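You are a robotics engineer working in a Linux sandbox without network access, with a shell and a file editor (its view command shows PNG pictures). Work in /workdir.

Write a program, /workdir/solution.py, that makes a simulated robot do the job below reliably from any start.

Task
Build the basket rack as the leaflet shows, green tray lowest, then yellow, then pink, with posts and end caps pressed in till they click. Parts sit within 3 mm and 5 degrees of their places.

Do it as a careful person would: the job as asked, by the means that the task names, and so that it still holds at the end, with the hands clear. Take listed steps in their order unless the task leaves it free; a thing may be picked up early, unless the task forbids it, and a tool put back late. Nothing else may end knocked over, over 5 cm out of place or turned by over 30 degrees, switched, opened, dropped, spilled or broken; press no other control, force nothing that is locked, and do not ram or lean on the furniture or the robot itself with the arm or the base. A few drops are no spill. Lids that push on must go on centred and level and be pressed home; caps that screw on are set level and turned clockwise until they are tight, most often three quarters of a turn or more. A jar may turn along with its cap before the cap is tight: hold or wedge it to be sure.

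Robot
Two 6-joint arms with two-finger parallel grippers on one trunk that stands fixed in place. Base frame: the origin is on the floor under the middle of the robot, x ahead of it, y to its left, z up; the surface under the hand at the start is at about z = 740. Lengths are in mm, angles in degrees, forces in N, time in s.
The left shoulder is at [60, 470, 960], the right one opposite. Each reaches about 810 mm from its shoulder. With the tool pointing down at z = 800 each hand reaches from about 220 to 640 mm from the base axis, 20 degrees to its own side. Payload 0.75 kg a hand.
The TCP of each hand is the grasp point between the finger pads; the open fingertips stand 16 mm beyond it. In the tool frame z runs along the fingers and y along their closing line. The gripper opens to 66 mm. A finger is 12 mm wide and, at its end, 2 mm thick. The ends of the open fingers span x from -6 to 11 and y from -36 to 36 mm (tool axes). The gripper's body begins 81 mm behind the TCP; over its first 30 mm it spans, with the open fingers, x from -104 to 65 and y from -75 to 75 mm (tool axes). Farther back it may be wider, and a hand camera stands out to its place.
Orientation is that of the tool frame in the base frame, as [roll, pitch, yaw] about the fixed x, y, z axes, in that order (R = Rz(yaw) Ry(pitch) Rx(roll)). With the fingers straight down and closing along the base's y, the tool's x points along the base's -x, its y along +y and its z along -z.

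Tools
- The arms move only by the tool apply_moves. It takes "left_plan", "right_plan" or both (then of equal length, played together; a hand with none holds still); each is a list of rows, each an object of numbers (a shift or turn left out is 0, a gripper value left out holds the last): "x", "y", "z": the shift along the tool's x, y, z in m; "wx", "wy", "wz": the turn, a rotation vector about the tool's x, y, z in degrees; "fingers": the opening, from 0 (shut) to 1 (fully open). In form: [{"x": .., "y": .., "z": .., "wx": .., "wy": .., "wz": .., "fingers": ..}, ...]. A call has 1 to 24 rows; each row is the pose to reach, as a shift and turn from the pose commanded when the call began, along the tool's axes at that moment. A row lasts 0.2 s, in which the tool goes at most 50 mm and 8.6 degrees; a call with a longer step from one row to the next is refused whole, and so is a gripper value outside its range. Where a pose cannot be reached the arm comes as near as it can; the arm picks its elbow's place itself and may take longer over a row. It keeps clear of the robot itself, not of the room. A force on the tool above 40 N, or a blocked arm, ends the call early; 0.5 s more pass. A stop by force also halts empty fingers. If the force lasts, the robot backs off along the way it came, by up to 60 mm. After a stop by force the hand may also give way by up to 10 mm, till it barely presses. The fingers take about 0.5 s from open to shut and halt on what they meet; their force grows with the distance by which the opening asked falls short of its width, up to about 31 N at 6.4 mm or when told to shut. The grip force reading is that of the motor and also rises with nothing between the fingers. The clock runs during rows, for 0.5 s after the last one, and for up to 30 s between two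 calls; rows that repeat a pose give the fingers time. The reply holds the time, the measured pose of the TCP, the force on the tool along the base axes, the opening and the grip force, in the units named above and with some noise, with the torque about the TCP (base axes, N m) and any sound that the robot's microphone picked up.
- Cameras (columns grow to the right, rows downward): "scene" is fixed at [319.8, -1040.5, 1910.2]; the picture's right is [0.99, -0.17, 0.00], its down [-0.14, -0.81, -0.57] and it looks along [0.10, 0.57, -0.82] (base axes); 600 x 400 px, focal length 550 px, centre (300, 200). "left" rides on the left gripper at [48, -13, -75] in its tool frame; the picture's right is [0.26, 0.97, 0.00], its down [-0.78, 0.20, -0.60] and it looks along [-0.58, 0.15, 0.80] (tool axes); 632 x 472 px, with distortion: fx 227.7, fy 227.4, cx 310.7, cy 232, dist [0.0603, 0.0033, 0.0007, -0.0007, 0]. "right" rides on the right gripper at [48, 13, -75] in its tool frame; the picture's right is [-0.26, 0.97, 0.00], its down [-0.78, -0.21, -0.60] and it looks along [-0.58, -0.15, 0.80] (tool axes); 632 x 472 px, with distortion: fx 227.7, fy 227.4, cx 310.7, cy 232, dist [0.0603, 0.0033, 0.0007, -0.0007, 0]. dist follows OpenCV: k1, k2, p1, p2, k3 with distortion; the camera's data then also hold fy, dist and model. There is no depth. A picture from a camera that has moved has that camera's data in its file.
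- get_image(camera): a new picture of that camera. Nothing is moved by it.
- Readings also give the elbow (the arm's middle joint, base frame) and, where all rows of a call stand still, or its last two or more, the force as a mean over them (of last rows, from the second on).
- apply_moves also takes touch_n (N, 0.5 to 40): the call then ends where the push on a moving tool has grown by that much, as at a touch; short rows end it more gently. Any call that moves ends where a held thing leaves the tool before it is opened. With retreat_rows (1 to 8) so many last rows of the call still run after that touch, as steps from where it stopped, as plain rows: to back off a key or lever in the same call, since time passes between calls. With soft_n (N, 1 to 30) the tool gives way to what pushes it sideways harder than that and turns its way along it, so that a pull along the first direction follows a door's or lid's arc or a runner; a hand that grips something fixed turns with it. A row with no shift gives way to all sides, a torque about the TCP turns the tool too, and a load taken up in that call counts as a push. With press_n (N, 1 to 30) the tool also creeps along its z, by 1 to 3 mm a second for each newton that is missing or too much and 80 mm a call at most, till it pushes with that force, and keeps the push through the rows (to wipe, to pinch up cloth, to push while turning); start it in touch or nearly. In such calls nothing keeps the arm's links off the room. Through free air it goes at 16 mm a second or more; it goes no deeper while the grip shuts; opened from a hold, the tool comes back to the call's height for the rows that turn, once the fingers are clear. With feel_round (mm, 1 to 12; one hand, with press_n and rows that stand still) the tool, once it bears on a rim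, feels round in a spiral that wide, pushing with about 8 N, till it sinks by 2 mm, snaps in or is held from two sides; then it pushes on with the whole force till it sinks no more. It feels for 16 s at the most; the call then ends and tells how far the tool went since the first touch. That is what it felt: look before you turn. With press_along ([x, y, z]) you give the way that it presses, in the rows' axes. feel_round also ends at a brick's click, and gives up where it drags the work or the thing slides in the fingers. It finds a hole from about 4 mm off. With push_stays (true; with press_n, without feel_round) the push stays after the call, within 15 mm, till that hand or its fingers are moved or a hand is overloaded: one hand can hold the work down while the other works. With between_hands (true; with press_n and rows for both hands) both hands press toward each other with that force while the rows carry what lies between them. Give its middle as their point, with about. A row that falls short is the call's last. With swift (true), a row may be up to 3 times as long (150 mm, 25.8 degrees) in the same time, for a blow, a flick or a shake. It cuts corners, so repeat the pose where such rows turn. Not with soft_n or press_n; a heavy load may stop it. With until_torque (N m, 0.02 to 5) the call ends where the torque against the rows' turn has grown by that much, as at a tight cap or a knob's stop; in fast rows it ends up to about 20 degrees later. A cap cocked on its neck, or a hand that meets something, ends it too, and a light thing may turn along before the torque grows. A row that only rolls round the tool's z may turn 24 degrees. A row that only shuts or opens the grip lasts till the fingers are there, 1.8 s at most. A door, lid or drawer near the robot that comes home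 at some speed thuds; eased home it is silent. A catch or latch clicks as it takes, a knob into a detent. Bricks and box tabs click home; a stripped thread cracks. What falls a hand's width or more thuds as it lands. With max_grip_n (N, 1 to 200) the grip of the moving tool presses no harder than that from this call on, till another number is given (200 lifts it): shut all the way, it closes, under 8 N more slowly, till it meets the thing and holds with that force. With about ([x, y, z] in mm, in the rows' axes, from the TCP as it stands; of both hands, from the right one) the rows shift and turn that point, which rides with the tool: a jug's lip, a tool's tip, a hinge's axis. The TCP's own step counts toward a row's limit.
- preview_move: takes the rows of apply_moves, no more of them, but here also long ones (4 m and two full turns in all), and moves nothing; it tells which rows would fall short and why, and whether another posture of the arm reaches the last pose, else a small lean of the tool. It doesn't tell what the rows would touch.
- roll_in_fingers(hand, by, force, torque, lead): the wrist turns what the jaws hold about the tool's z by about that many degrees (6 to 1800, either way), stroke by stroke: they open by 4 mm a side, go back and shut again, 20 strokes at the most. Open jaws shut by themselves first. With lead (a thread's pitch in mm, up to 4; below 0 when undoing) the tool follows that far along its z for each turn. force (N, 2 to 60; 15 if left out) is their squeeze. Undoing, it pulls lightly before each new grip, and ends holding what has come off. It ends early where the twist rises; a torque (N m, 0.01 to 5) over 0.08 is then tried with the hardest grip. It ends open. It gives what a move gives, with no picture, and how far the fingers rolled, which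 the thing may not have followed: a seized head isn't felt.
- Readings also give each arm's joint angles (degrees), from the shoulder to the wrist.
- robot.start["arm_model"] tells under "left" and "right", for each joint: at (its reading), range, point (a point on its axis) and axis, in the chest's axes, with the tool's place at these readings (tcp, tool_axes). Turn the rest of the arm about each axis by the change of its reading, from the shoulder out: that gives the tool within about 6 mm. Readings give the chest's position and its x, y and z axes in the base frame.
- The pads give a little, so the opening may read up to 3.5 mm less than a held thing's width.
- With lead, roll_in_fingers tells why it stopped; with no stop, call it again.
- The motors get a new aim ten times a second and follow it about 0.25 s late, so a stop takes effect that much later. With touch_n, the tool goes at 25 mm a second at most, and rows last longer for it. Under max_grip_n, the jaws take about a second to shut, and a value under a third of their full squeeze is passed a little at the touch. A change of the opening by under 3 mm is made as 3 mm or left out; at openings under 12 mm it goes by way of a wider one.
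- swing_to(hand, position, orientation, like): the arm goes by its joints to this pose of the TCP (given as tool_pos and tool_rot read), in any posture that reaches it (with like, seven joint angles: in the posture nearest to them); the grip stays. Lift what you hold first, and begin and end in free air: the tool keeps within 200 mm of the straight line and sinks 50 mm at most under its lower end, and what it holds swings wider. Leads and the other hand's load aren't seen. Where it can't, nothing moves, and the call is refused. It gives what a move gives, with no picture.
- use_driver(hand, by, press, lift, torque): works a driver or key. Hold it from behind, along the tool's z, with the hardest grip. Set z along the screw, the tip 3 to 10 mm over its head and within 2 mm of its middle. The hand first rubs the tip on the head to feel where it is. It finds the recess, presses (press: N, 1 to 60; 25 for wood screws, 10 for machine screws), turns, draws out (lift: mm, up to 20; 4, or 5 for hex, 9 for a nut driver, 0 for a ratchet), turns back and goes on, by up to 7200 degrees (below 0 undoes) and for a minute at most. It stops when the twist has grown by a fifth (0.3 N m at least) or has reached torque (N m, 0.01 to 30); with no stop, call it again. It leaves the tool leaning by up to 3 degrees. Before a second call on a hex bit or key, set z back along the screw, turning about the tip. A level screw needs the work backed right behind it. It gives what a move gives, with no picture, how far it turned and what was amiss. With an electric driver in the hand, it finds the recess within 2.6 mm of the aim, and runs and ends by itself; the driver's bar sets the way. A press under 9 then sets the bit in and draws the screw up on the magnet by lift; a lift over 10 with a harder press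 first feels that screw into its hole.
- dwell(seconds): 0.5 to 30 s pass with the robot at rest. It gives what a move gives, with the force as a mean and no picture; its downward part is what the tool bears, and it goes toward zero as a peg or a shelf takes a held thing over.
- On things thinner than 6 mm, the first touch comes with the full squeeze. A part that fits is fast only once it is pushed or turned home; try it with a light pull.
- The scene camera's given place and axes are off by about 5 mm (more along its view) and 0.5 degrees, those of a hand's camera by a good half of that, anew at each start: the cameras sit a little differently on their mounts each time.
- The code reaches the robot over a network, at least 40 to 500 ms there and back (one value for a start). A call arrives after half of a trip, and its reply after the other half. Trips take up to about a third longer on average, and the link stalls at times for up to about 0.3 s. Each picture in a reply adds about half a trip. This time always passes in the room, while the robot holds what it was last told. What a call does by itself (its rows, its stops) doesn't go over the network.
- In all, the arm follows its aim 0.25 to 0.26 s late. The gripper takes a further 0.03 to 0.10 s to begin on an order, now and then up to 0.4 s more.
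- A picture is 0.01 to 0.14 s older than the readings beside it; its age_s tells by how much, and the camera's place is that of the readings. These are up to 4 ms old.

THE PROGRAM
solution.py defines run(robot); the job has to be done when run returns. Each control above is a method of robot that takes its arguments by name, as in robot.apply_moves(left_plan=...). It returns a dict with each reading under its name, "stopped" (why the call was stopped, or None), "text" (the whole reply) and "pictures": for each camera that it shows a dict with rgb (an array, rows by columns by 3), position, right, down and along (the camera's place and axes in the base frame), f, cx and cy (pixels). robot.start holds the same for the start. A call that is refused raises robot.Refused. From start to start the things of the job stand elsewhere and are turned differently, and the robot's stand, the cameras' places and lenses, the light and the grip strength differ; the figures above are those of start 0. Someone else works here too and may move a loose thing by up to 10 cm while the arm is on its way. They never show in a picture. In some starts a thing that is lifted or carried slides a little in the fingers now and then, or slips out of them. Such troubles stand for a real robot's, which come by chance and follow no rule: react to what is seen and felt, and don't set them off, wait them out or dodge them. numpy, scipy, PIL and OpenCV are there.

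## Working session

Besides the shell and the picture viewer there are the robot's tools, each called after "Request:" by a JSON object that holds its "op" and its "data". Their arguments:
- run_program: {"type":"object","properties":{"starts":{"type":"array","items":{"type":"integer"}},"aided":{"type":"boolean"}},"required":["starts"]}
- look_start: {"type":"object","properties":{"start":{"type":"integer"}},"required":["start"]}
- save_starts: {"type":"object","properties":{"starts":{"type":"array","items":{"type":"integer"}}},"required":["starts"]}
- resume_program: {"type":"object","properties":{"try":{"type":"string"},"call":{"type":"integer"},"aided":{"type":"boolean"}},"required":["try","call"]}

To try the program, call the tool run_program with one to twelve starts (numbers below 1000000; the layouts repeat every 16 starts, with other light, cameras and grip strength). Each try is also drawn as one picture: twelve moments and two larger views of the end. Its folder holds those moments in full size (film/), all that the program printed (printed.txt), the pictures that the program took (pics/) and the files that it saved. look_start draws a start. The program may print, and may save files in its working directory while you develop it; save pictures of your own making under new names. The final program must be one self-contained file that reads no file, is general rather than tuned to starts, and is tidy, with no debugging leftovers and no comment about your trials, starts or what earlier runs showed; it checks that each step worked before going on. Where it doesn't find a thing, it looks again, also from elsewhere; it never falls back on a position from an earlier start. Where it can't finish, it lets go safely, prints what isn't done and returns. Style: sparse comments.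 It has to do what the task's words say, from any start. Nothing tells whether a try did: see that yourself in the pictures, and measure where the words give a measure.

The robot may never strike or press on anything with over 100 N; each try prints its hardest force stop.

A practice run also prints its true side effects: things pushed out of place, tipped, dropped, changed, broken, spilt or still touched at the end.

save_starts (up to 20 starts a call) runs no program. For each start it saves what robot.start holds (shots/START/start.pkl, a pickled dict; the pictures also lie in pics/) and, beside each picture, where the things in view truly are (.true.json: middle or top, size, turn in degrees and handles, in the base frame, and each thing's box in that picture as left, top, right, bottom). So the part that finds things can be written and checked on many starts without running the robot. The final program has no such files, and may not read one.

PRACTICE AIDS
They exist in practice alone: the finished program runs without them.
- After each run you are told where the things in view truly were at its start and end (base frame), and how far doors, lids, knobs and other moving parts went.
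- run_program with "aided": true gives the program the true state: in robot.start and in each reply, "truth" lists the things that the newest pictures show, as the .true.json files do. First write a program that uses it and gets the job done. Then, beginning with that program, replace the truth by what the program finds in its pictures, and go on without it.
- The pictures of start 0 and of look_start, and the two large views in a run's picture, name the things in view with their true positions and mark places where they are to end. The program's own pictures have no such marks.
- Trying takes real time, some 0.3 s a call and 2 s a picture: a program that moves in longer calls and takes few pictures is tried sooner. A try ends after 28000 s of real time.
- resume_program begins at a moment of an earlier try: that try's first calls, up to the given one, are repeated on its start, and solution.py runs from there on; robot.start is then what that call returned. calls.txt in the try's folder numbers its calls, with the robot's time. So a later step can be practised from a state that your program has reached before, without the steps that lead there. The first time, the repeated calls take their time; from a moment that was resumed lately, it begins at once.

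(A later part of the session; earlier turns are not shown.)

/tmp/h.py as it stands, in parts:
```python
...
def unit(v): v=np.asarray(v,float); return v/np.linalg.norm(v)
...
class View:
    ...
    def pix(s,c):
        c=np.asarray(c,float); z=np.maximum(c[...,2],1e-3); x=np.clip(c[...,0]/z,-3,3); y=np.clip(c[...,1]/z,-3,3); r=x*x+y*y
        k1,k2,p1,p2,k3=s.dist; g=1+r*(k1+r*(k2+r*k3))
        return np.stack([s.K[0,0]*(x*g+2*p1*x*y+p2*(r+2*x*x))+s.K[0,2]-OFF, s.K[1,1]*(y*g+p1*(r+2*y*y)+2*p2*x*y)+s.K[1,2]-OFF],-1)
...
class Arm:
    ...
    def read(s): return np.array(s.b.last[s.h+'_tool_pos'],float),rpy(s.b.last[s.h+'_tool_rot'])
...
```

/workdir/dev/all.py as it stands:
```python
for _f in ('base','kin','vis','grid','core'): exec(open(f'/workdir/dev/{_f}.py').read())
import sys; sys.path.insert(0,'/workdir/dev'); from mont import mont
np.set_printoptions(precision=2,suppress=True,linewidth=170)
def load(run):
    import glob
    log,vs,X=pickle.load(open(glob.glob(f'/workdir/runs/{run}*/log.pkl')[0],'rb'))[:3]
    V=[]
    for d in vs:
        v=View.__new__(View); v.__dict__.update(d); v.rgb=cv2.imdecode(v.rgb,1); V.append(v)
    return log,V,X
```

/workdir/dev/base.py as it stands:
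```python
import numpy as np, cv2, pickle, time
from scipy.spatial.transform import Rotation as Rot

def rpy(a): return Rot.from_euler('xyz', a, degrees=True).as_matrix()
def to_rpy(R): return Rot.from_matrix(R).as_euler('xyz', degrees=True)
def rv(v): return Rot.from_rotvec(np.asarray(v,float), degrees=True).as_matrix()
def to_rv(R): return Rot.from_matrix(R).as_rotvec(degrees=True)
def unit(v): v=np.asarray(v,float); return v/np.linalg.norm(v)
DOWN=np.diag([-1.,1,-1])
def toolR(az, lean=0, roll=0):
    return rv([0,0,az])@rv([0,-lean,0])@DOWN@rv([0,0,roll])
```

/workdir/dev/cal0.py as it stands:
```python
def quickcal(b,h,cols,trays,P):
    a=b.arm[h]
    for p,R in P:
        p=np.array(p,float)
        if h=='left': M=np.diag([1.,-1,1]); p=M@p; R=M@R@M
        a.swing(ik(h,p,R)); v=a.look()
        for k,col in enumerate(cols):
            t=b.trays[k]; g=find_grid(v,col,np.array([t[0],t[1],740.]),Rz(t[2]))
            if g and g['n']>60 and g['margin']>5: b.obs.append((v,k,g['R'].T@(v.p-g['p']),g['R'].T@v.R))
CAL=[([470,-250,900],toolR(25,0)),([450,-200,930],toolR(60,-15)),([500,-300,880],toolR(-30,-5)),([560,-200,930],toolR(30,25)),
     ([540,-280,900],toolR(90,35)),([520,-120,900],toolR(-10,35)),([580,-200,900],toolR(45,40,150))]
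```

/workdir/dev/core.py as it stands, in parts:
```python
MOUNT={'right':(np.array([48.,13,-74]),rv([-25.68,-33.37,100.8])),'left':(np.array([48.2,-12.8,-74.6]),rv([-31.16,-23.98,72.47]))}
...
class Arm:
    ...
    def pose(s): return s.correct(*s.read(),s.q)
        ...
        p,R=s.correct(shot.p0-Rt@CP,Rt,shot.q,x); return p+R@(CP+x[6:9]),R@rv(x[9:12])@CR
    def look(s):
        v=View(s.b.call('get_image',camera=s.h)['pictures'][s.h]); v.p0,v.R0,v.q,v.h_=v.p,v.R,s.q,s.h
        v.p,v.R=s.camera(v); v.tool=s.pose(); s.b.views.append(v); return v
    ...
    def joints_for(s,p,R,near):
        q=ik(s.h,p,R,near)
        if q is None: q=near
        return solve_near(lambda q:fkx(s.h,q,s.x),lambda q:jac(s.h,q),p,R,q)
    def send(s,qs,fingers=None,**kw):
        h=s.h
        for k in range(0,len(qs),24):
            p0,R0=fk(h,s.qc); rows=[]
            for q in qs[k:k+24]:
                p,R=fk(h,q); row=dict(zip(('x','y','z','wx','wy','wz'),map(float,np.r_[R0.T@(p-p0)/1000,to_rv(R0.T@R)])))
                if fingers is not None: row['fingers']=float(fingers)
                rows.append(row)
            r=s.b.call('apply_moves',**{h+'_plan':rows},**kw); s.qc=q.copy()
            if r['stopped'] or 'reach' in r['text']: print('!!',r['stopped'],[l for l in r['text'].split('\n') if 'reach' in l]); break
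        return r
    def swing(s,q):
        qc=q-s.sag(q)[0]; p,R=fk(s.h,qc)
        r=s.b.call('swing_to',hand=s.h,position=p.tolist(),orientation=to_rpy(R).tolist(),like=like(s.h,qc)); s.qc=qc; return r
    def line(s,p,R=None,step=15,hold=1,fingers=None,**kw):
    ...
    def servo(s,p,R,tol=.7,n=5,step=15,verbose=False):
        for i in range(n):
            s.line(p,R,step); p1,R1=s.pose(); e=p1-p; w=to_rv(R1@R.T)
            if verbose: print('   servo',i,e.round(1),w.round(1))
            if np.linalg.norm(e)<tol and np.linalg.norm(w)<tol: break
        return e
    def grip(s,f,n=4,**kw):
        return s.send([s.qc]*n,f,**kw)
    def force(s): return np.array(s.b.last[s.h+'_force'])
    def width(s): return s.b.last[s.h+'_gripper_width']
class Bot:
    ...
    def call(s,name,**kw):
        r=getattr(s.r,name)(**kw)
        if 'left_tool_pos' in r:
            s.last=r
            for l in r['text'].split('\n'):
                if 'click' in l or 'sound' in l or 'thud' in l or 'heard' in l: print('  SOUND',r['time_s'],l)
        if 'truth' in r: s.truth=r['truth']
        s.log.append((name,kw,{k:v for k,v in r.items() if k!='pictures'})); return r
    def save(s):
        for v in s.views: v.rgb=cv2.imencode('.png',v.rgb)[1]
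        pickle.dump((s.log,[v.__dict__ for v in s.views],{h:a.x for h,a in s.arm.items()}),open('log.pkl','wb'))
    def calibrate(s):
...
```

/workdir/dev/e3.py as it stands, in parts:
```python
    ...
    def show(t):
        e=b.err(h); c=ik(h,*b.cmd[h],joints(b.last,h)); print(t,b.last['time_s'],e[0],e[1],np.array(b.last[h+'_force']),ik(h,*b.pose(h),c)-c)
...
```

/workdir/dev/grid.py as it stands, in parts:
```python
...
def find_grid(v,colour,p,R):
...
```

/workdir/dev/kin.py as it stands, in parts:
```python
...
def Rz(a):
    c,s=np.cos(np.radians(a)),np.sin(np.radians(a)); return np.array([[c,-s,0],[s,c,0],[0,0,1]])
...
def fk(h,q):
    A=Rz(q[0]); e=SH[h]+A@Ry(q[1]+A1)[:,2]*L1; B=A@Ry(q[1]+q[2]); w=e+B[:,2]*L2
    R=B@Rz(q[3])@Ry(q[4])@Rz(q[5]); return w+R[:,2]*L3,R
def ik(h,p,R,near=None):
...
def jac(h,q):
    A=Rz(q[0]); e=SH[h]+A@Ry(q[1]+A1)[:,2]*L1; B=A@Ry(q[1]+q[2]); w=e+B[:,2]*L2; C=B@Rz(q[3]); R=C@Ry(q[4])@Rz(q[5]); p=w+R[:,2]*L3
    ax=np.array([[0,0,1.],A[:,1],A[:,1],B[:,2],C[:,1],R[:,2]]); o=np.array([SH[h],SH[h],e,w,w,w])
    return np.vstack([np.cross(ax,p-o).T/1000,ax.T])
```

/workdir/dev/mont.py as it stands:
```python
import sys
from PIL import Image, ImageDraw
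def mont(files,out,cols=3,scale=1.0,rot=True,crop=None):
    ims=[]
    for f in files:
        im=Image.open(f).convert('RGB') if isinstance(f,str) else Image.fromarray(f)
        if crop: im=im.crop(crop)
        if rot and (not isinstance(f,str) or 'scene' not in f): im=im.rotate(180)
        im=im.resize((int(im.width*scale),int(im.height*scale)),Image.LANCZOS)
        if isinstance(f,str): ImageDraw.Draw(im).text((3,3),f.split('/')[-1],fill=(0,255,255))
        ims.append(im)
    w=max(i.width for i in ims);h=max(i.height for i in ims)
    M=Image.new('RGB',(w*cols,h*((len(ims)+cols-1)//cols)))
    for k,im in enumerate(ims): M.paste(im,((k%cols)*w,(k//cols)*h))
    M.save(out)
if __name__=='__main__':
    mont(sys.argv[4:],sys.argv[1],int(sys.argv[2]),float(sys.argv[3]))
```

View /workdir/v/a.png

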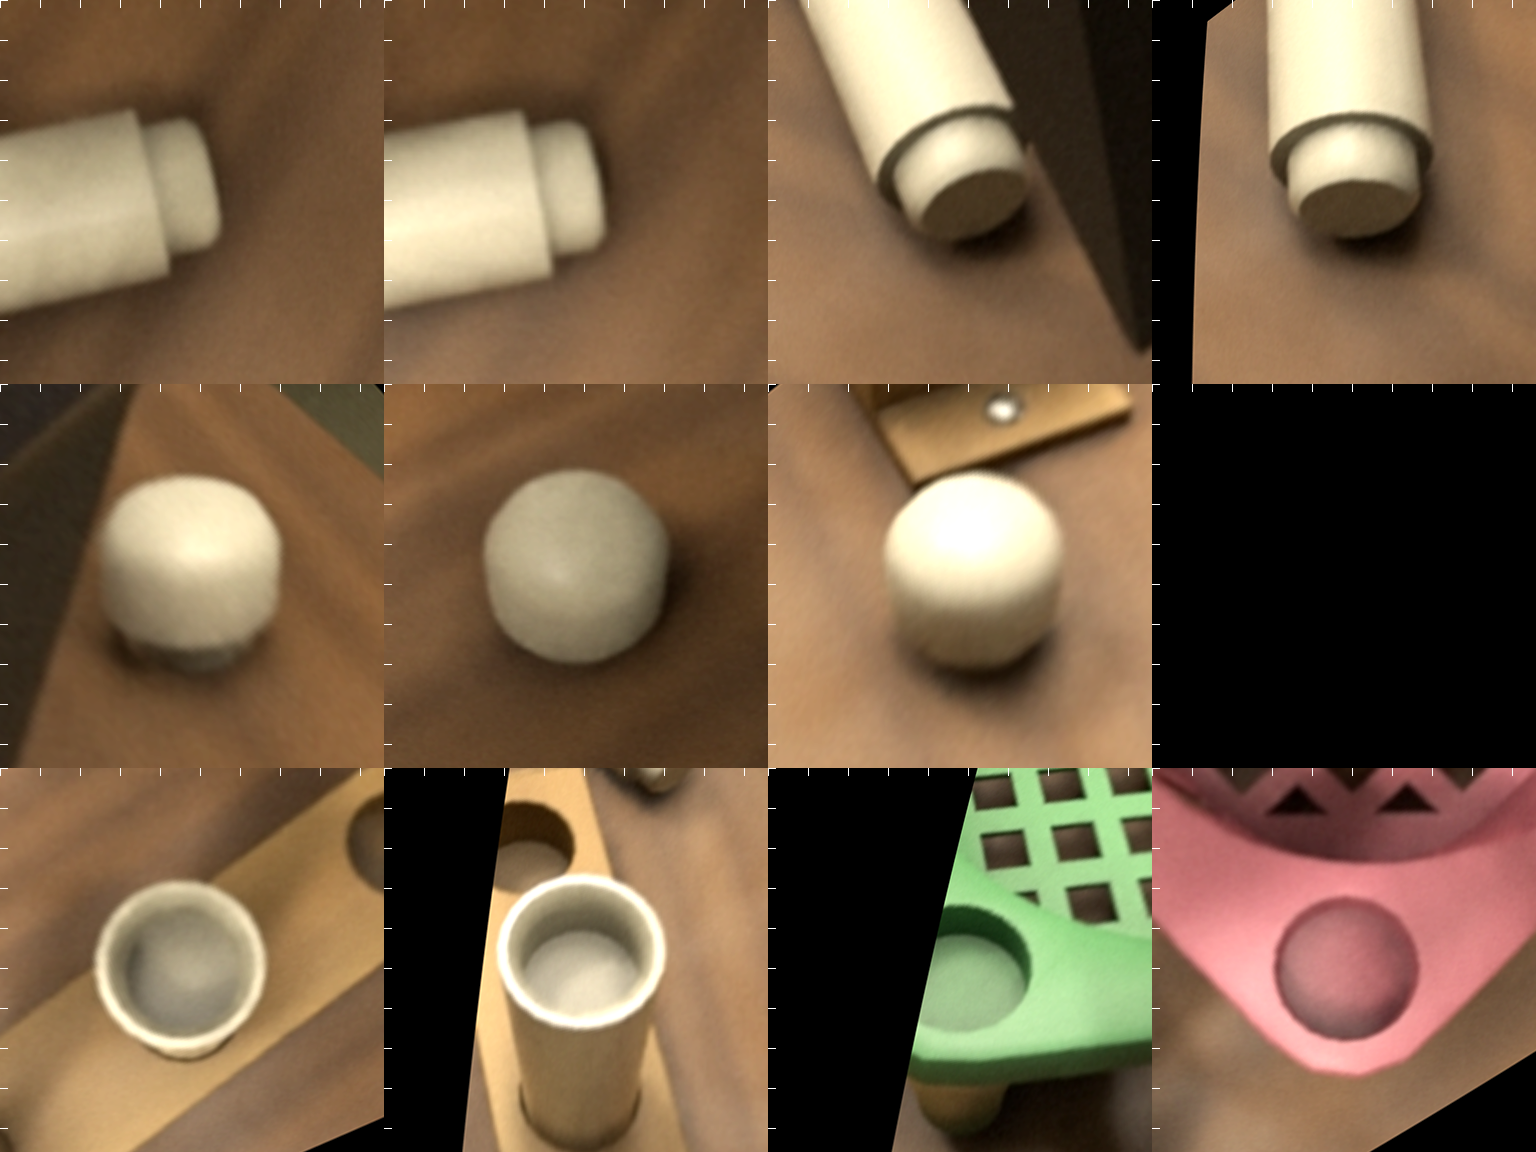

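```bash
cd /workdir
cat > dev/rev.py <<'E'

POST=([(8,0),(8,10.5),(85,10.5),(85,0)],[(0,0),(0,7),(1.4,8.3),(8,8.3),(8,0)])
CAP=([(8,0),(8,11),(15,11),(18,9.5),(20.2,6),(21,0)],POST[1])
def basis(a):
    e=unit(np.cross(a,[0,0,1.] if abs(a[2])<.9 else [1.,0,0])); return e,np.cross(a,e)
def contour(profile,o,a,eye,step=1.5):
    d=eye-o; zc=d@a; e1=d-zc*a; rho=max(np.linalg.norm(e1),1e-6); e1=e1/rho; e2=np.cross(a,e1)
    P=np.array(profile,float); D=np.diff(P,axis=0); nr,nz=D[:,0],-D[:,1]
    phi=np.arccos(np.clip((nr*P[:-1,1]+nz*(P[:-1,0]-zc))/(np.maximum(nr,1e-9)*rho),-1,1))
    S=[]
    for k in range(len(D)):
        if 0<phi[k]<np.pi:
            n=int(np.ceil(np.hypot(*D[k])/step)); t=(np.arange(n)+.5)/n
            S+=[(*(P[k]+u*D[k]),phi[k],*D[k],0) for u in t]
        if k+1<len(D):
            w=phi[k+1]-phi[k]; n=int(np.ceil(abs(w)*P[k+1,1]/step*1.5))
            S+=[(*P[k+1],phi[k]+w*(i+.5)/n,0,0,1) for i in range(n)]
    S=np.array(S); S=np.vstack([S,S*[1,1,-1,1,1,1]]); c,s=np.cos(S[:,2:3]),np.sin(S[:,2:3]); r=c*e1+s*e2
    X=o+S[:,:1]*a+S[:,1:2]*r; T=S[:,3:4]*a+S[:,4:5]*r+S[:,5:6]*(c*e2-s*e1)
    m=np.cross(X-eye,T); m/=np.linalg.norm(m,axis=1)[:,None]
    return X,m*np.sign(((X-X.mean(0))*m).sum(1))[:,None]
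def outline(shape,o,a,eye,step=1.5):
    C=[contour(p,o,a,eye,step) for p in shape]
    if len(C)==1: return C[0]
    keep=[((C[i][0]-eye)@C[1-i][1].T).max(1)>.25 for i in (0,1)]
    return np.vstack([c[0][k] for c,k in zip(C,keep)]),np.vstack([c[1][k] for c,k in zip(C,keep)])
TINT=np.array([[.58,.58,.58],[1.4,-1.4,0],[.8,.8,-1.6]],np.float32)
def strips(v,u,n,reach):
    if not hasattr(v,'tint'): v.tint=cv2.GaussianBlur(v.rgb.astype(np.float32),(0,0),.5)@TINT.T
    t=np.arange(-reach-1,reach+1.01,.5); side=n[:,::-1]*[1,-1]; S=0
    for k in (-1,0,1):
        g=((u+k*side)[:,None]+t[:,None]*n[:,None]).astype(np.float32)
        S=S+cv2.remap(v.tint,g[...,0],g[...,1],cv2.INTER_CUBIC,borderMode=cv2.BORDER_REPLICATE)/3
    return t[1:-1],np.linalg.norm(S[:,2:]-S[:,:-2],axis=2),S
def edges(v,pc,Rc,X,m,reach):
    u=v.pix((X-pc)@Rc); n=v.pix((X+.1*m-pc)@Rc)-u; k=np.linalg.norm(n,axis=1)*10; n/=k[:,None]/10
    t,g,S=strips(v,u,n,reach); mid=g[:,1:-1]
    sc=np.where((mid>=g[:,:-2])&(mid>g[:,2:]),np.minimum(mid,40)**.7,0)*np.exp(-.5*(t[1:-1]/(.8*reach))**2)
    j=sc.argmax(1)+1; i=np.arange(len(j)); l,c,r=g[i,j-1],g[i,j],g[i,j+1]
    d=t[j]+.25*np.clip((l-r)/np.minimum(l-2*c+r,-1e-6),-1,1)
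    ok=(sc.max(1)>0)&(u>3).all(1)&(u<[v.w-4,v.h-4]).all(1)&(((X-pc)@Rc[:,2])>15)
    return d,np.where(ok,np.clip((c-3)/12,0,1),0),k,u,n
def fit_round(shape,o,a,cams,sig=(3,3,3),tilt=5,pivot=0,reach=(8,5,3,2,2),keep=None,bias=.1,show=None):
    c0=o+pivot*a; a0=a; B=np.array(basis(a0)); x=np.zeros(6); W=np.zeros((6,6))
    W[:3,:3]=np.diag(1/np.array(sig,float)**2) if np.ndim(sig)==1 else np.linalg.inv(sig)
    W[3:5,3:5]=np.eye(2)/np.radians(tilt)**2 if np.ndim(tilt)==0 else B@np.linalg.inv(tilt)@B.T; W[5,5]=1/bias**2
    for R in reach:
        c=c0+x[:3]; a=Rot.from_rotvec(x[3:5]@B).apply(a0); J=[]; E=[]; G=[]
        for v,pc,Rc in cams:
            X,m=outline(shape,c-pivot*a,a,pc)
            d,w,k,u,n=edges(v,pc,Rc,X,m,R)
            if keep is not None: s=keep(v,u,X); X,m,d,w,k,u,n=[t[s] for t in (X,m,d,w,k,u,n)]
            J.append(np.column_stack([np.column_stack([m,np.cross(X-c,m)@B.T])*k[:,None],np.ones(len(k))])); E.append(d-x[5]); G.append(w)
            if show is not None and R==reach[-1]: show[id(v)]=(u,n,d,w)
        J,E,G=np.vstack(J),np.concatenate(E),np.concatenate(G); dx=np.zeros(6)
        for s in np.geomspace(R/2,max(.35,R/8),5):
            r=E-J@dx; w=G/(1+(r/s)**2)**2; H=J.T@(J*w[:,None])+W
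            dx=np.linalg.solve(H,J.T@(w*E)-W@x)
        x+=dx
    a=Rot.from_rotvec(x[3:5]@B).apply(a0); r=E-J@dx
    return dict(o=c0+x[:3]-pivot*a,a=a,bias=x[5],good=float(np.mean(G*(np.abs(r)<.8))),n=len(r),cov=np.linalg.inv(H),res=r)
E
cat >> dev/all.py <<'E'
exec(open('/workdir/dev/rev.py').read())
def overlay(v,data,k=4,pad=15,gain=1.5):
    u,n,d,w=data; lo=np.maximum(u.min(0)-pad,0).astype(int); hi=np.minimum(u.max(0)+pad,[v.w,v.h]).astype(int)
    im=cv2.resize(np.clip(v.rgb[lo[1]:hi[1],lo[0]:hi[0]]*gain,0,255).astype(np.uint8),None,fx=k,fy=k,interpolation=cv2.INTER_CUBIC)
    for a,b,c,e in zip(u,n,d,w):
        p=(a-lo+.5)*k-.5; cv2.circle(im,tuple(np.round(p).astype(int).tolist()),1,(0,0,255),-1)
        if e>0: p=(a+b*c-lo+.5)*k-.5; cv2.circle(im,tuple(np.round(p).astype(int).tolist()),1,(255,0,0) if abs(c)>.8 else (0,255,0),-1)
    return im
E
python3 - <<'E'
exec(open('/workdir/dev/all.py').read())
log,V,X=load('007')
a=np.array([np.cos(np.radians(42)),np.sin(np.radians(42)),0]); o=np.array([405,-549,750.5])-42.5*a
cams=[(v,v.p,v.R) for v in V[7:14]]
sh={}
f=fit_round(POST,o,a,cams,pivot=42,bias=1,show=sh,reach=(12,8,5,3,2,2)); print(f['o']+42.5*f['a'],f['a'],f['bias'],f['good'])
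ims=[]
for c in cams:
    g=fit_round(POST,f['o'],f['a'],[c],pivot=42,bias=1,show=sh); print(g['o']-f['o'],g['a']-f['a'],round(g['bias'],2),round(g['good'],2),np.sqrt(np.diag(g['cov']))[[0,1,2,5]]*.3)
    ims.append(overlay(c[0],sh[id(c[0])],3))
mont([ims[i] for i in (1,2,4,5)],'v/a.png',2,1)
E
```

```text
[ 406.61 -549.89  750.79] [0.74 0.67 0.01] -0.18939153255741822 0.8313078880310059
[-0.29  0.17  0.92] [ 0. -0.  0.] -0.28 0.95 [0.08 0.05 0.35 0.05]
[-0.22  0.42  1.61] [ 0.   -0.01 -0.02] -0.26 0.89 [0.07 0.06 0.24 0.06]
[0.12 0.42 0.76] [ 0.01 -0.01 -0.02] -0.05 0.81 [0.07 0.04 0.13 0.05]
[0.18 0.38 0.29] [ 0. -0. -0.] -0.02 0.84 [0.06 0.11 0.28 0.07]
[-0.25  0.17  0.49] [ 0.   -0.   -0.01] -0.2 0.93 [0.06 0.04 0.18 0.05]
[-0.27 -0.18 -0.12] [ 0. -0.  0.] -0.3 0.9 [0.23 0.16 0.46 0.09]
[ 0.74  0.62 -0.57] [-0.    0.    0.02] -0.39 0.73 [0.23 0.07 0.71 0.08]
```

View /workdir/v/a.png

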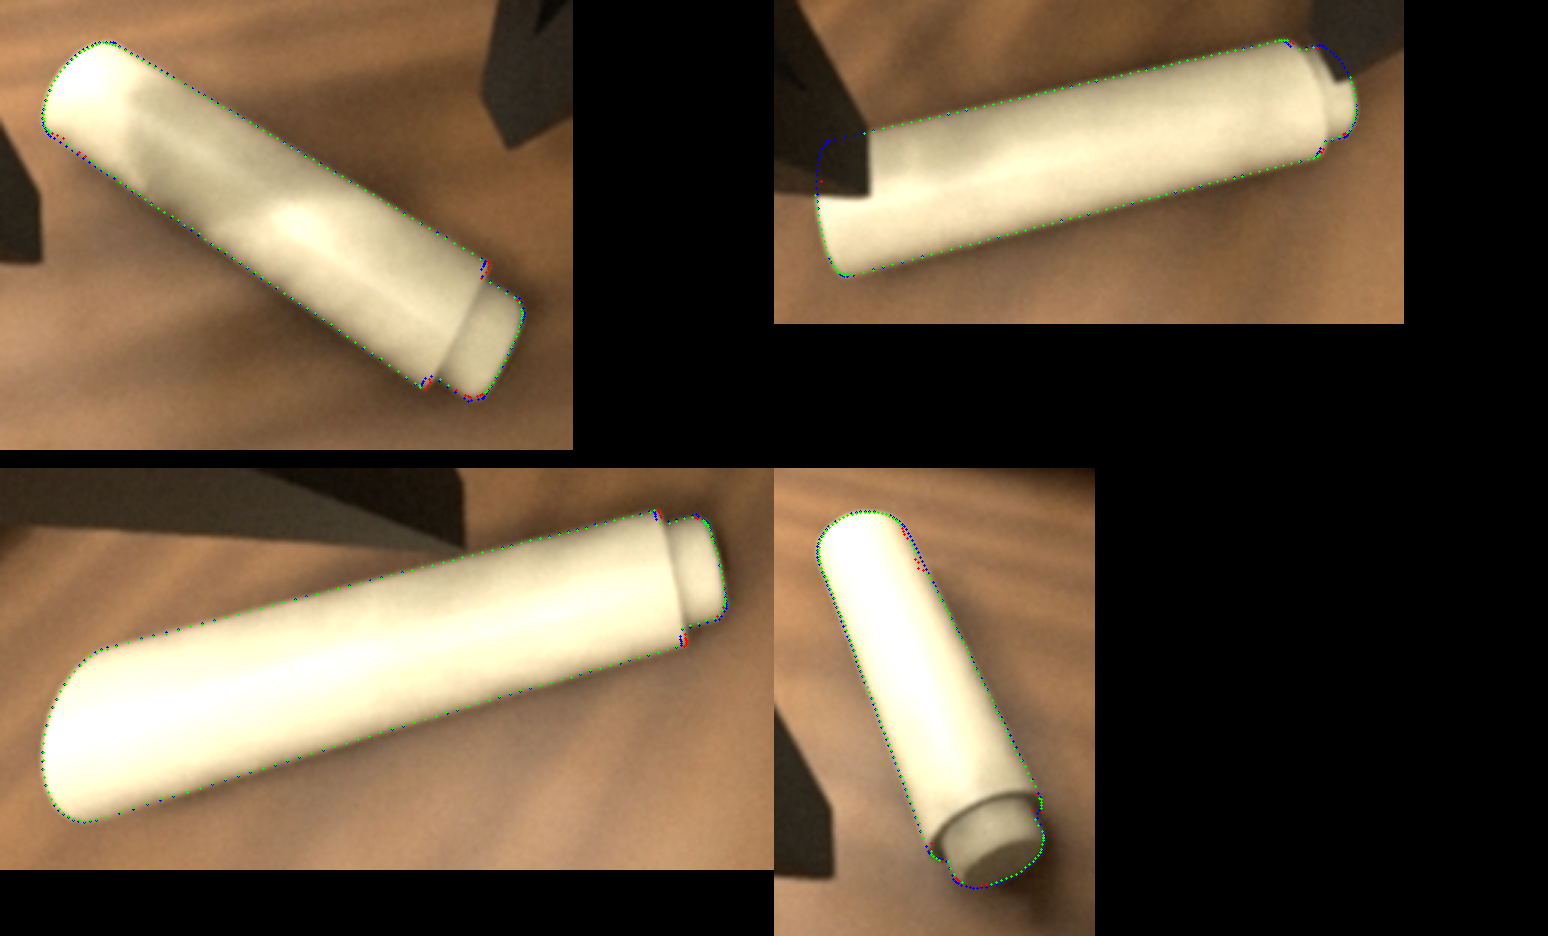

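```bash
cd /workdir; python3 - <<'E'
exec(open('/workdir/dev/all.py').read())
log,V,X=load('007')
a=unit([.74,.67,0]); o=np.array([406.6,-549.9,750.5])-42.5*a
cams=[(v,v.p,v.R) for v in V[7:14]+V[15:18]]
def mk(x):
    R,Ls,rs,cr,cz,L=x
    return ([(Ls,0),(Ls,R),(L,R),(L,0)],[(0,0),(0,rs-cr),(cz,rs),(Ls,rs),(Ls,0)])
def cost(sh,o,a,cams,pivot,tilt,B=None):
    E=[]
    for c in cams:
        f=fit_round(sh,o,a,[c],pivot=pivot,bias=.01,reach=(4,3,2),sig=(.08,.08,.08),tilt=tilt); E.append(f['res'])
    E=np.concatenate(E); return np.mean(np.minimum(E**2,.8))
x=np.array([10.4,7.6,8.2,1.4,1.4,85.])
for it in range(2):
    f=fit_round(mk(x),o,a,cams,pivot=42,bias=.01); o,a=f['o'],f['a']
    for k,st in enumerate([.05,.15,.08,.2,.3,.15]):
        cs=[]
        for d in (-2,-1,0,1,2):
            y=x.copy(); y[k]+=d*st; cs.append(cost(mk(y),o,a,cams,42,.2))
        p=np.polyfit([-2,-1,0,1,2],cs,2); x[k]+=st*np.clip(-p[1]/2/p[0] if p[0]>0 else np.argmin(cs)-2,-2,2)
    print(x,min(cs))
sh={}; ims=[]
for P,ids in (([342,-634,740.],(2,3,4,8,9,10)),([394,-452,740.],(0,1,5,6,13,14,15))):
    cams=[(V[7+i],V[7+i].p,V[7+i].R) for i in ids]
    f=fit_round(CAP,np.array(P),np.array([0,0,1.]),cams,pivot=12,tilt=.1,bias=.1,reach=(12,8,5,3,2)); print(f['o'],f['good'])
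    for c in cams:
        g=fit_round(CAP,f['o'],f['a'],[c],pivot=12,tilt=.1,sig=(.2,.2,.2),bias=.05,show=sh,reach=(4,3,3))
        try: ims.append(overlay(c[0],sh[id(c[0])],5,8,1.2))
        except Exception as e: pass
mont([cv2.resize(i,None,fx=330/max(i.shape),fy=330/max(i.shape),interpolation=cv2.INTER_AREA) for i in ims],'v/a.png',5,1)
E
```

```text
[10.45  7.31  8.13  1.24  1.69 84.99] 0.19213371156370132
[10.45  7.28  8.17  1.23  1.79 85.15] 0.18598537693408385
[ 342.43 -634.13  740.57] 0.6818809509277344
[ 394.66 -451.33  740.1 ] 0.4959660470485687
```

View /workdir/v/a.png

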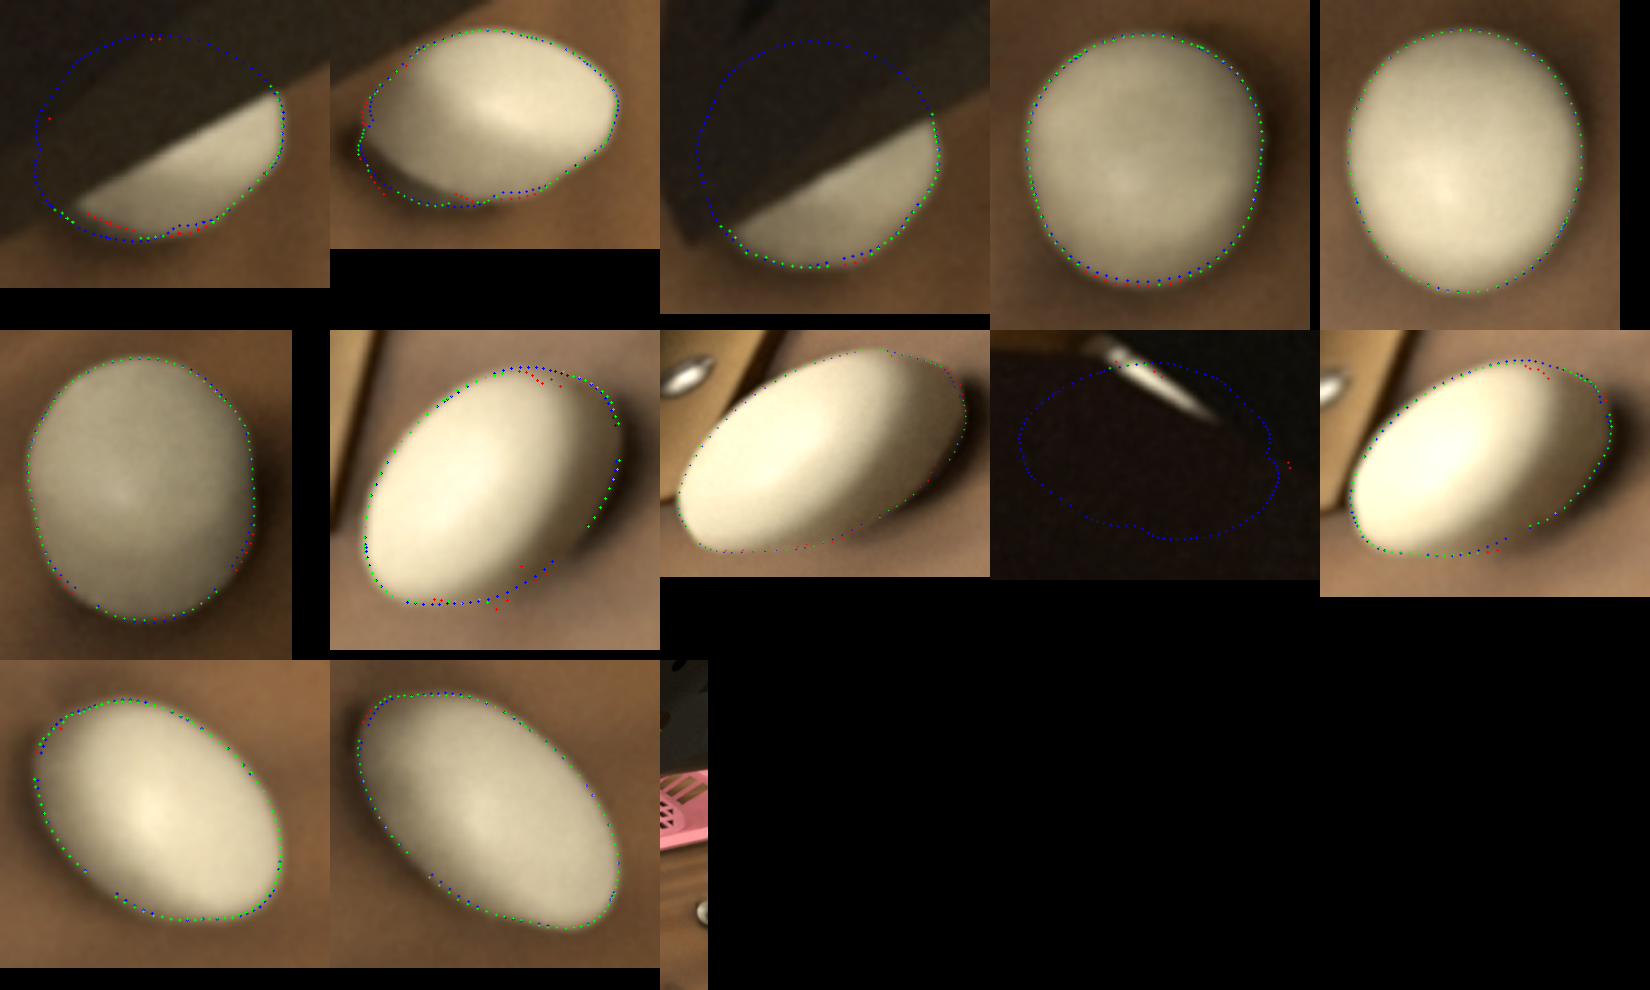

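```bash
cd /workdir; python3 - <<'E'
s=open('dev/rev.py').read()
s=s.replace("POST=([(8,0),(8,10.5),(85,10.5),(85,0)],[(0,0),(0,7),(1.4,8.3),(8,8.3),(8,0)])","POST=([(7.25,0),(7.25,10.45),(85.1,10.45),(85.1,0)],[(0,0),(0,7),(1.7,8.2),(7.25,8.2),(7.25,0)])")
s=s.replace("CAP=([(8,0),(8,11),","CAP=([(7.25,0),(7.25,11),")
open('dev/rev.py','w').write(s)
s=open('dev/core.py').read()
s=s.replace("""        h=s.h
        for k in range(0,len(qs),24):""","""        h=s.h; fine=[]; q0=s.qc
        for q in qs:
            (p0,R0),(p1,R1)=fk(h,q0),fk(h,q); n=int(max(np.linalg.norm(p1-p0)/40,np.linalg.norm(to_rv(R0.T@R1))/7))+1
            fine+=[q0+(q-q0)*(i+1)/n for i in range(n)]; q0=q
        qs=fine
        for k in range(0,len(qs),24):""")
s=s.replace("""if 'click' in l or 'sound' in l or 'thud' in l or 'heard' in l: print""","""if not l.startswith(('left','right','chest','time_s')): print""")
s=s.replace("    def look(s):","    def eye(s):\n        CP,CR=MOUNT[s.h]; return CP+s.x[6:9],rv(s.x[9:12])@CR\n    def look(s):")
open('dev/core.py','w').write(s)
E
cat > dev/e7.py <<'E'
K=np.array([100,160,190,60,60,30.])
UP=np.array([0,0,1.])
def tool_of(a,v):
    pc,Rc=a.eye(); R=v.R@Rc.T; return v.p-R@pc,R
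def insert(b,a,held,t,uv,R,err=(0,0),shape=POST,col='green'):
    tp,tR=np.array([t[0],t[1],740.]),Rz(t[2]); H=tp+tR@[*uv,44]
    def see(tag):
        nonlocal tp,tR,H
        v=a.look(); f=fit_round(shape,held[0],held[1],[(v,*a.eye())],pivot=60,sig=(1.5,1.5,1.5),tilt=2,bias=.15); held[:]=f['o'],f['a']
        g=find_grid(v,col,tp,tR)
        if g and np.linalg.norm(g['p']-tp)<8: tp,tR=g['p'],g['R']; H=tp+tR@[*uv,44]
        p,Rt=tool_of(a,v); e=p+Rt@held[0]-H
        print(tag,'tip-H',e,'tilt',np.degrees(Rt@held[1])[:2],'held',held[0],round(f['good'],2),round(f['bias'],2),'H',H,g and (g['n'],g['margin']),'F',a.force()); return e
    def aim(dz):
        ax=R@held[1]; Rn=rv(np.degrees(np.cross(ax,UP)))@R
        return H+[*err,dz]-Rn@held[0],Rn
    a.line(*aim(40),step=25); see('hi')
    a.line(*aim(8),step=8); see('8')
    a.servo(*aim(2.5),tol=.5); see('2.5')
    a.servo(*aim(2),tol=.5); see('2')
    p,Rn=aim(-3); a.line(p,Rn,step=2); e=see('-3')
    a.line(p-[0,0,4],Rn,step=2); e=see('-7')
    return see,e
def press(b,a,see,top=28):
    q0=a.qc.copy(); J=jac(a.h,a.q); p0=a.pose()[0]
    for F in range(3,top,3):
        dq=np.degrees(J.T@[0,0,-F,0,0,0]/K)
        r=a.send([q0+dq]*2); d=a.pose()[0]-p0; print(F,d,a.force(),r['right_torque'],a.q-a.qc,a.width())
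        if np.linalg.norm(d)>8: break
    see('pressed')
    a.send([q0+dq*.5,q0,q0]); see('eased')
def pick(b,a,P,R):
    a.swing(a.joints_for(P+[-40,0,80],R,ik('right',P,R))); v1=a.look()
    a.servo(P+[-25,0,25],R,tol=2); v2=a.look()
    f=fit_round(POST,np.array([P[0],P[1],744.]),UP,[(v,v.p,v.R) for v in (v1,v2)],pivot=60,sig=(3,3,.5),tilt=2,keep=lambda v,u,X:X[:,2]>770,reach=(12,8,5,3,2)); print('post',f['o'],f['a'],f['good'])
    P=f['o']+68*f['a']
    a.servo(P,R); a.grip(0); p,Rt=a.pose(); held=[Rt.T@(f['o']-p),Rt.T@f['a']]; print('held',held)
    a.line(P+[0,0,110],R); return held
def run(robot):
    np.set_printoptions(precision=1,suppress=True,linewidth=170)
    b=Bot(robot); a=b.arm['right']; l=b.arm['left']
    b.trays=[np.array([572,-160,-90.]),np.array([585,183,-81.]),np.array([572,-475,-90.])]
    l.swing(ik('left',[300,400,1020],toolR(0,10)))
    quickcal(b,'right',['green','yellow','pink'],b.trays,CAL)
    b.calibrate(); print(a.x)
    try:
        t=b.trays[0]; off=np.r_[t[:2]-[572,-160],0]
        R=toolR(0,45)
        for y,uv,Ri in ((-283,(126.2,73.9),toolR(15,45)),(-338,(126.2,-73.9),R)):
            held=pick(b,a,np.array([412,y,812.])+off,R)
            see,e=insert(b,a,held,t,uv,Ri)
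            if e[2]<-2.5: press(b,a,see)
            a.grip(1); a.line(a.pose()[0]+[-30,0,60]); a.look()
    finally: b.save()
E
cat > dev/mk.sh <<'E'
#!/bin/bash
cd /workdir; cat dev/base.py dev/kin.py dev/vis.py dev/grid.py dev/rev.py dev/core.py dev/cal0.py "$@" > solution.py; python3 -m py_compile solution.py
E
chmod +x dev/mk.sh; dev/mk.sh dev/e7.py
```

```text
(no output)
```

Request:
{"op": "run_program", "data": {"starts": [0], "aided": true}}

```text
start 0: the program ran to its end; ended at 122 s after 96 calls; force stops 0; side effects: none; picture: runs/008_start0/film.png
truly, at the start (base frame, mm): basket tray middle [572.0, -160.0, 762.0], turned -90.0 degrees; basket tray middle [585.0, 183.0, 762.0], turned -81.0 degrees; basket tray middle [572.0, -475.0, 762.0], turned -90.0 degrees; rack post middle [361.0, 139.0, 751.0], turned -162.0 degrees; rack post middle [412.0, 17.0, 786.0], turned -90.0 degrees; rack post middle [412.0, -38.0, 786.0], turned -90.0 degrees; rack post middle [457.0, -97.0, 751.0], turned 66.0 degrees; rack post middle [433.0, -171.0, 751.0], turned -63.0 degrees; rack post middle [412.0, -283.0, 786.0], turned -90.0 degrees; rack post middle [412.0, -338.0, 786.0], turned -90.0 degrees; rack post middle [406.0, -545.0, 751.0], turned -138.0 degrees; end cap middle [406.0, 231.0, 750.0], turned -120.0 degrees; end cap middle [446.0, 160.0, 750.0], turned 107.0 degrees; end cap middle [393.0, -447.0, 750.0], turned -100.0 degrees; end cap middle [342.0, -630.0, 750.0], turned 91.0 degrees
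truly, at the end (base frame, mm): basket tray middle [556.0, -164.0, 762.0], turned -92.0 degrees; basket tray middle [585.0, 183.0, 762.0], turned -81.0 degrees; basket tray middle [572.0, -475.0, 762.0], turned -90.0 degrees; rack post middle [361.0, 139.0, 751.0], turned -162.0 degrees; rack post middle [412.0, 17.0, 786.0], turned -90.0 degrees; rack post middle [412.0, -38.0, 786.0], turned -90.0 degrees; rack post middle [457.0, -97.0, 751.0], turned 66.0 degrees; rack post middle [433.0, -171.0, 751.0], turned -63.0 degrees; rack post middle [625.0, -293.0, 820.0], turned -76.0 degrees; rack post middle [478.0, -287.0, 820.0], turned -90.0 degrees; rack post middle [406.0, -545.0, 751.0], turned -138.0 degrees; end cap middle [406.0, 231.0, 750.0], turned -120.0 degrees; end cap middle [446.0, 160.0, 750.0], turned 107.0 degrees; end cap middle [393.0, -447.0, 750.0], turned -100.0 degrees; end cap middle [342.0, -630.0, 750.0], turned 91.0 degrees; leaflet middle [827.0, -257.0, 873.0], turned -78.0 degrees
] [-0.3 -1.6 -1.  -0.3 -1.2  0.2] 18.7
12 [ 0.3 -0.3 -1.7] [-2.  -2.3 20.2] [0.04, -0.09, 0.02] [-0.2 -2.1 -1.3 -1.8 -1.5  1.7] 18.7
15 [ 0.4 -0.3 -1.9] [ 1.  -0.3 24.3] [0.04, -0.16, 0.04] [-0.3 -2.8 -1.8 -1.1 -1.9  0.9] 18.7
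18 [ -2.8  -1.  -13.1] [ 6.9  1.8 23. ] [-0.08, 0.19, -0.04] [-0.3 -2.6 -2.  -0.9 -1.9  0.9] 16.6
pressed tip-H [-10.   -2.3 -18.3] tilt [ 4.2 -0.1] held [53.7  0.4 42. ] 0.26 0.08 H [ 649.2 -291.4  784. ] None F [ 6.9  1.8 23. ]
eased tip-H [-10.7  -2.3 -17.9] tilt [4.1 0.2] held [53.9  0.3 41.2] 0.28 0.03 H [ 649.2 -291.4  784. ] None F [-1.8 -0.4  2.2]
post [ 414.8 -340.2  743.7] [ 0. -0.  1.] 0.7373214364051819
held [array([50.8, -0.5, 46.8]), array([-0.7, -0. , -0.7])]
hi tip-H [10.4 -0.8 41.7] tilt [-1.4  0.7] held [49.  -0.4 47.2] 0.64 0.03 H [ 492.7 -288.6  784.1] (53, np.int64(0)) F [-2.2 -2.8  0.9]
8 tip-H [-0.6  0.4  7.3] tilt [-0. -0.] held [49.2 -0.5 47. ] 0.67 0.04 H [ 493.  -289.   784.2] (91, np.int64(10)) F [0.3 0.6 1.8]
2.5 tip-H [-0.1 -0.3  2.1] tilt [-0.3 -0.3] held [49.  -0.3 47.2] 0.62 -0.01 H [ 493.  -288.6  784.3] (94, np.int64(10)) F [-0.2  0.3  1.1]
2 tip-H [ 0.1 -0.6  1.9] tilt [-0.6 -0.4] held [49.2 -0.6 47. ] 0.69 0.05 H [ 493.  -288.7  784.2] (91, np.int64(9)) F [ 3.5  1.5 -1.4]
-3 tip-H [ 1.2  0.9 -3.2] tilt [-0.2 -0.3] held [48.3 -0.3 47.7] 0.62 -0.02 H [ 492.7 -288.1  784.1] (97, np.int64(5)) F [-2.4 -1.3  1.6]
-7 tip-H [ 1.7  0.2 -5.5] tilt [-0.9 -0.2] held [47.6 -0.3 48.3] 0.62 -0.0 H [ 494.2 -288.3  784.1] (97, np.int64(10)) F [0.1 0.2 2.5]
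3 [ 0.5  0.1 -0.2] [-0.1  0.8  9.6] [-0.04, -0.08, -0.04] [ 0.  -0.  -0.4 -0.7  0.2  0.5] 19.1
6 [ 0.3  0.1 -0.4] [-1.  -0.1 13.5] [0.0, -0.03, -0.03] [ 0.  -0.5 -0.6 -0.8  0.4  0.2] 19.1
  SOUND 110.1 heard: snap
9 [ 0.3 -0.2 -1.4] [ 1.4 -0.2 14.4] [-0.05, 0.05, -0.1] [-0.2 -0.9 -0.8 -1.7  0.3  1. ] 19.1
12 [ 0.4 -0.2 -1.6] [ 1.9  0.7 17.8] [-0.04, 0.03, -0.09] [-0.1 -1.4 -1.1 -1.9  0.5  1.1] 18.9
15 [-0.2 -0.1 -2.2] [ 1.   1.5 20.8] [0.0, 0.0, -0.05] [ 0.  -1.8 -1.4 -1.2  0.8  0.4] 18.7
18 [-0.9 -0.2 -4.4] [ 2.3  1.1 19.3] [-0.05, -0.05, -0.05] [-0.1 -2.1 -1.6 -1.3  0.8  0.2] 18.5
21 [ -4.2  -1.2 -12.4] [ 1.1  1.2 21.7] [-0.06, 0.19, -0.07] [ 0.  -1.9 -1.7 -0.6  0.8 -0.3] 16.4
pressed tip-H [ -6.   -2.2 -17.2] tilt [1.5 1. ] held [48.4 -0.8 46.7] 0.23 0.01 H [ 494.2 -288.3  784.1] (106, np.int64(10)) F [ 1.1  1.2 21.7]
eased tip-H [ -5.   -2.7 -16. ] tilt [-0.2 -0.9] held [46.5  0.4 47.2] 0.12 0.02 H [ 494.2 -288.3  784.1] (99, np.int64(9)) F [ 1.1  0.8 -2.9]
```

```bash
cd /workdir; head -24 runs/008_start0/printed.txt; ls runs/008_start0/pics/*right.png | tail -23 | tr '\n' ' ' | sed 's/runs.008_start0.pics.//g'; python3 dev/mont.py v/a.png 4 0.75 $(ls runs/008_start0/pics/*right.png | tail -22 | awk 'NR==3||NR==6||NR==8||NR==9||NR==11||NR==17||NR==19||NR==22')
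```

```text
cal rms [0.1 0.1 0.2 0.1 0.1 0.1] [[ 576.3 -164.6  -90.4]
 [ 592.5  169.5  -95.2]
 [ 573.9 -480.   -90.5]]
[ 0.   0.1  0.2 -1.4 -0.4  1.9  0.7 -3.2  3.1  0.3 -0.1  0.1  0.   0.   1.1 -0.2 -0.3  0.3  0.5  0.   0. ]
post [ 415.2 -285.5  743.7] [ 0. -0.  1.] 0.8031889200210571
held [array([50.7, -0.1, 46.7]), array([-0.7, -0. , -0.7])]
hi tip-H [ 2.4 -1.3 40.3] tilt [-0.6  0.6] held [49.4 -0.2 46.7] 0.7 -0.03 H [ 649.2 -291.4  784. ] None F [-5.2 -0.7 -0.2]
8 tip-H [-0.5  0.4  9. ] tilt [ 0.3 -0.3] held [49.5 -0.1 46.6] 0.75 -0.0 H [ 649.2 -291.4  784. ] None F [0.1 1.  1. ]
2.5 tip-H [-0.8 -0.3  1.9] tilt [ 0.2 -0.1] held [49.6 -0.2 46.6] 0.77 -0.01 H [ 649.2 -291.4  784. ] None F [-4.2 -1.3  0.5]
2 tip-H [-0.6 -3.2  1.3] tilt [0.2 0.2] held [49.5 -0.1 46.6] 0.77 -0.01 H [ 649.2 -291.4  784. ] None F [1.8 0.5 0. ]
-3 tip-H [ 0.8 -1.5  0.2] tilt [ 0.2 -0.1] held [50.  -0.1 46.1] 0.75 -0.01 H [ 649.2 -291.4  784. ] None F [-0.2 -1.3  3.4]
-7 tip-H [-0.5  0.4 -5.8] tilt [1.  0.2] held [50.6 -0.1 45.4] 0.66 -0.01 H [ 649.2 -291.4  784. ] None F [-3.9 -1.2  5.1]
3 [-0.1  0.2 -0.2] [-2.6 -1.   9.7] [-0.03, -0.04, 0.02] [-0.3 -0.4 -0.3  0.7 -0.3 -1.2] 18.7
  SOUND 61.2 heard: snap
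6 [ 0.6  0.1 -1.4] [ 0.4 -1.4 13.7] [-0.03, 0.07, 0.02] [-0.3 -0.9 -0.6 -0.7 -0.9  0.3] 18.7
9 [ 0.4 -0.1 -1.6] [-1.9 -1.  17.1] [-0.03, -0.02, 0.04] [-0.3 -1.6 -1.  -0.3 -1.2  0.2] 18.7
12 [ 0.3 -0.3 -1.7] [-2.  -2.3 20.2] [0.04, -0.09, 0.02] [-0.2 -2.1 -1.3 -1.8 -1.5  1.7] 18.7
15 [ 0.4 -0.3 -1.9] [ 1.  -0.3 24.3] [0.04, -0.16, 0.04] [-0.3 -2.8 -1.8 -1.1 -1.9  0.9] 18.7
18 [ -2.8  -1.  -13.1] [ 6.9  1.8 23. ] [-0.08, 0.19, -0.04] [-0.3 -2.6 -2.  -0.9 -1.9  0.9] 16.6
pressed tip-H [-10.   -2.3 -18.3] tilt [ 4.2 -0.1] held [53.7  0.4 42. ] 0.26 0.08 H [ 649.2 -291.4  784. ] None F [ 6.9  1.8 23. ]
eased tip-H [-10.7  -2.3 -17.9] tilt [4.1 0.2] held [53.9  0.3 41.2] 0.28 0.03 H [ 649.2 -291.4  784. ] None F [-1.8 -0.4  2.2]
post [ 414.8 -340.2  743.7] [ 0. -0.  1.] 0.7373214364051819
held [array([50.8, -0.5, 46.8]), array([-0.7, -0. , -0.7])]
hi tip-H [10.4 -0.8 41.7] tilt [-1.4  0.7] held [49.  -0.4 47.2] 0.64 0.03 H [ 492.7 -288.6  784.1] (53, np.int64(0)) F [-2.2 -2.8  0.9]
018_right.png 021_right.png 024_right.png 036_right.png 038_right.png 042_right.png 049_right.png 051_right.png 054_right.png 062_right.png 064_right.png 068_right.png 070_right.png 073_right.png 084_right.png 087_right.png 089_right.png 096_right.png 099_right.png 101_right.png 110_right.png 113_right.png 116_right.png 
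```

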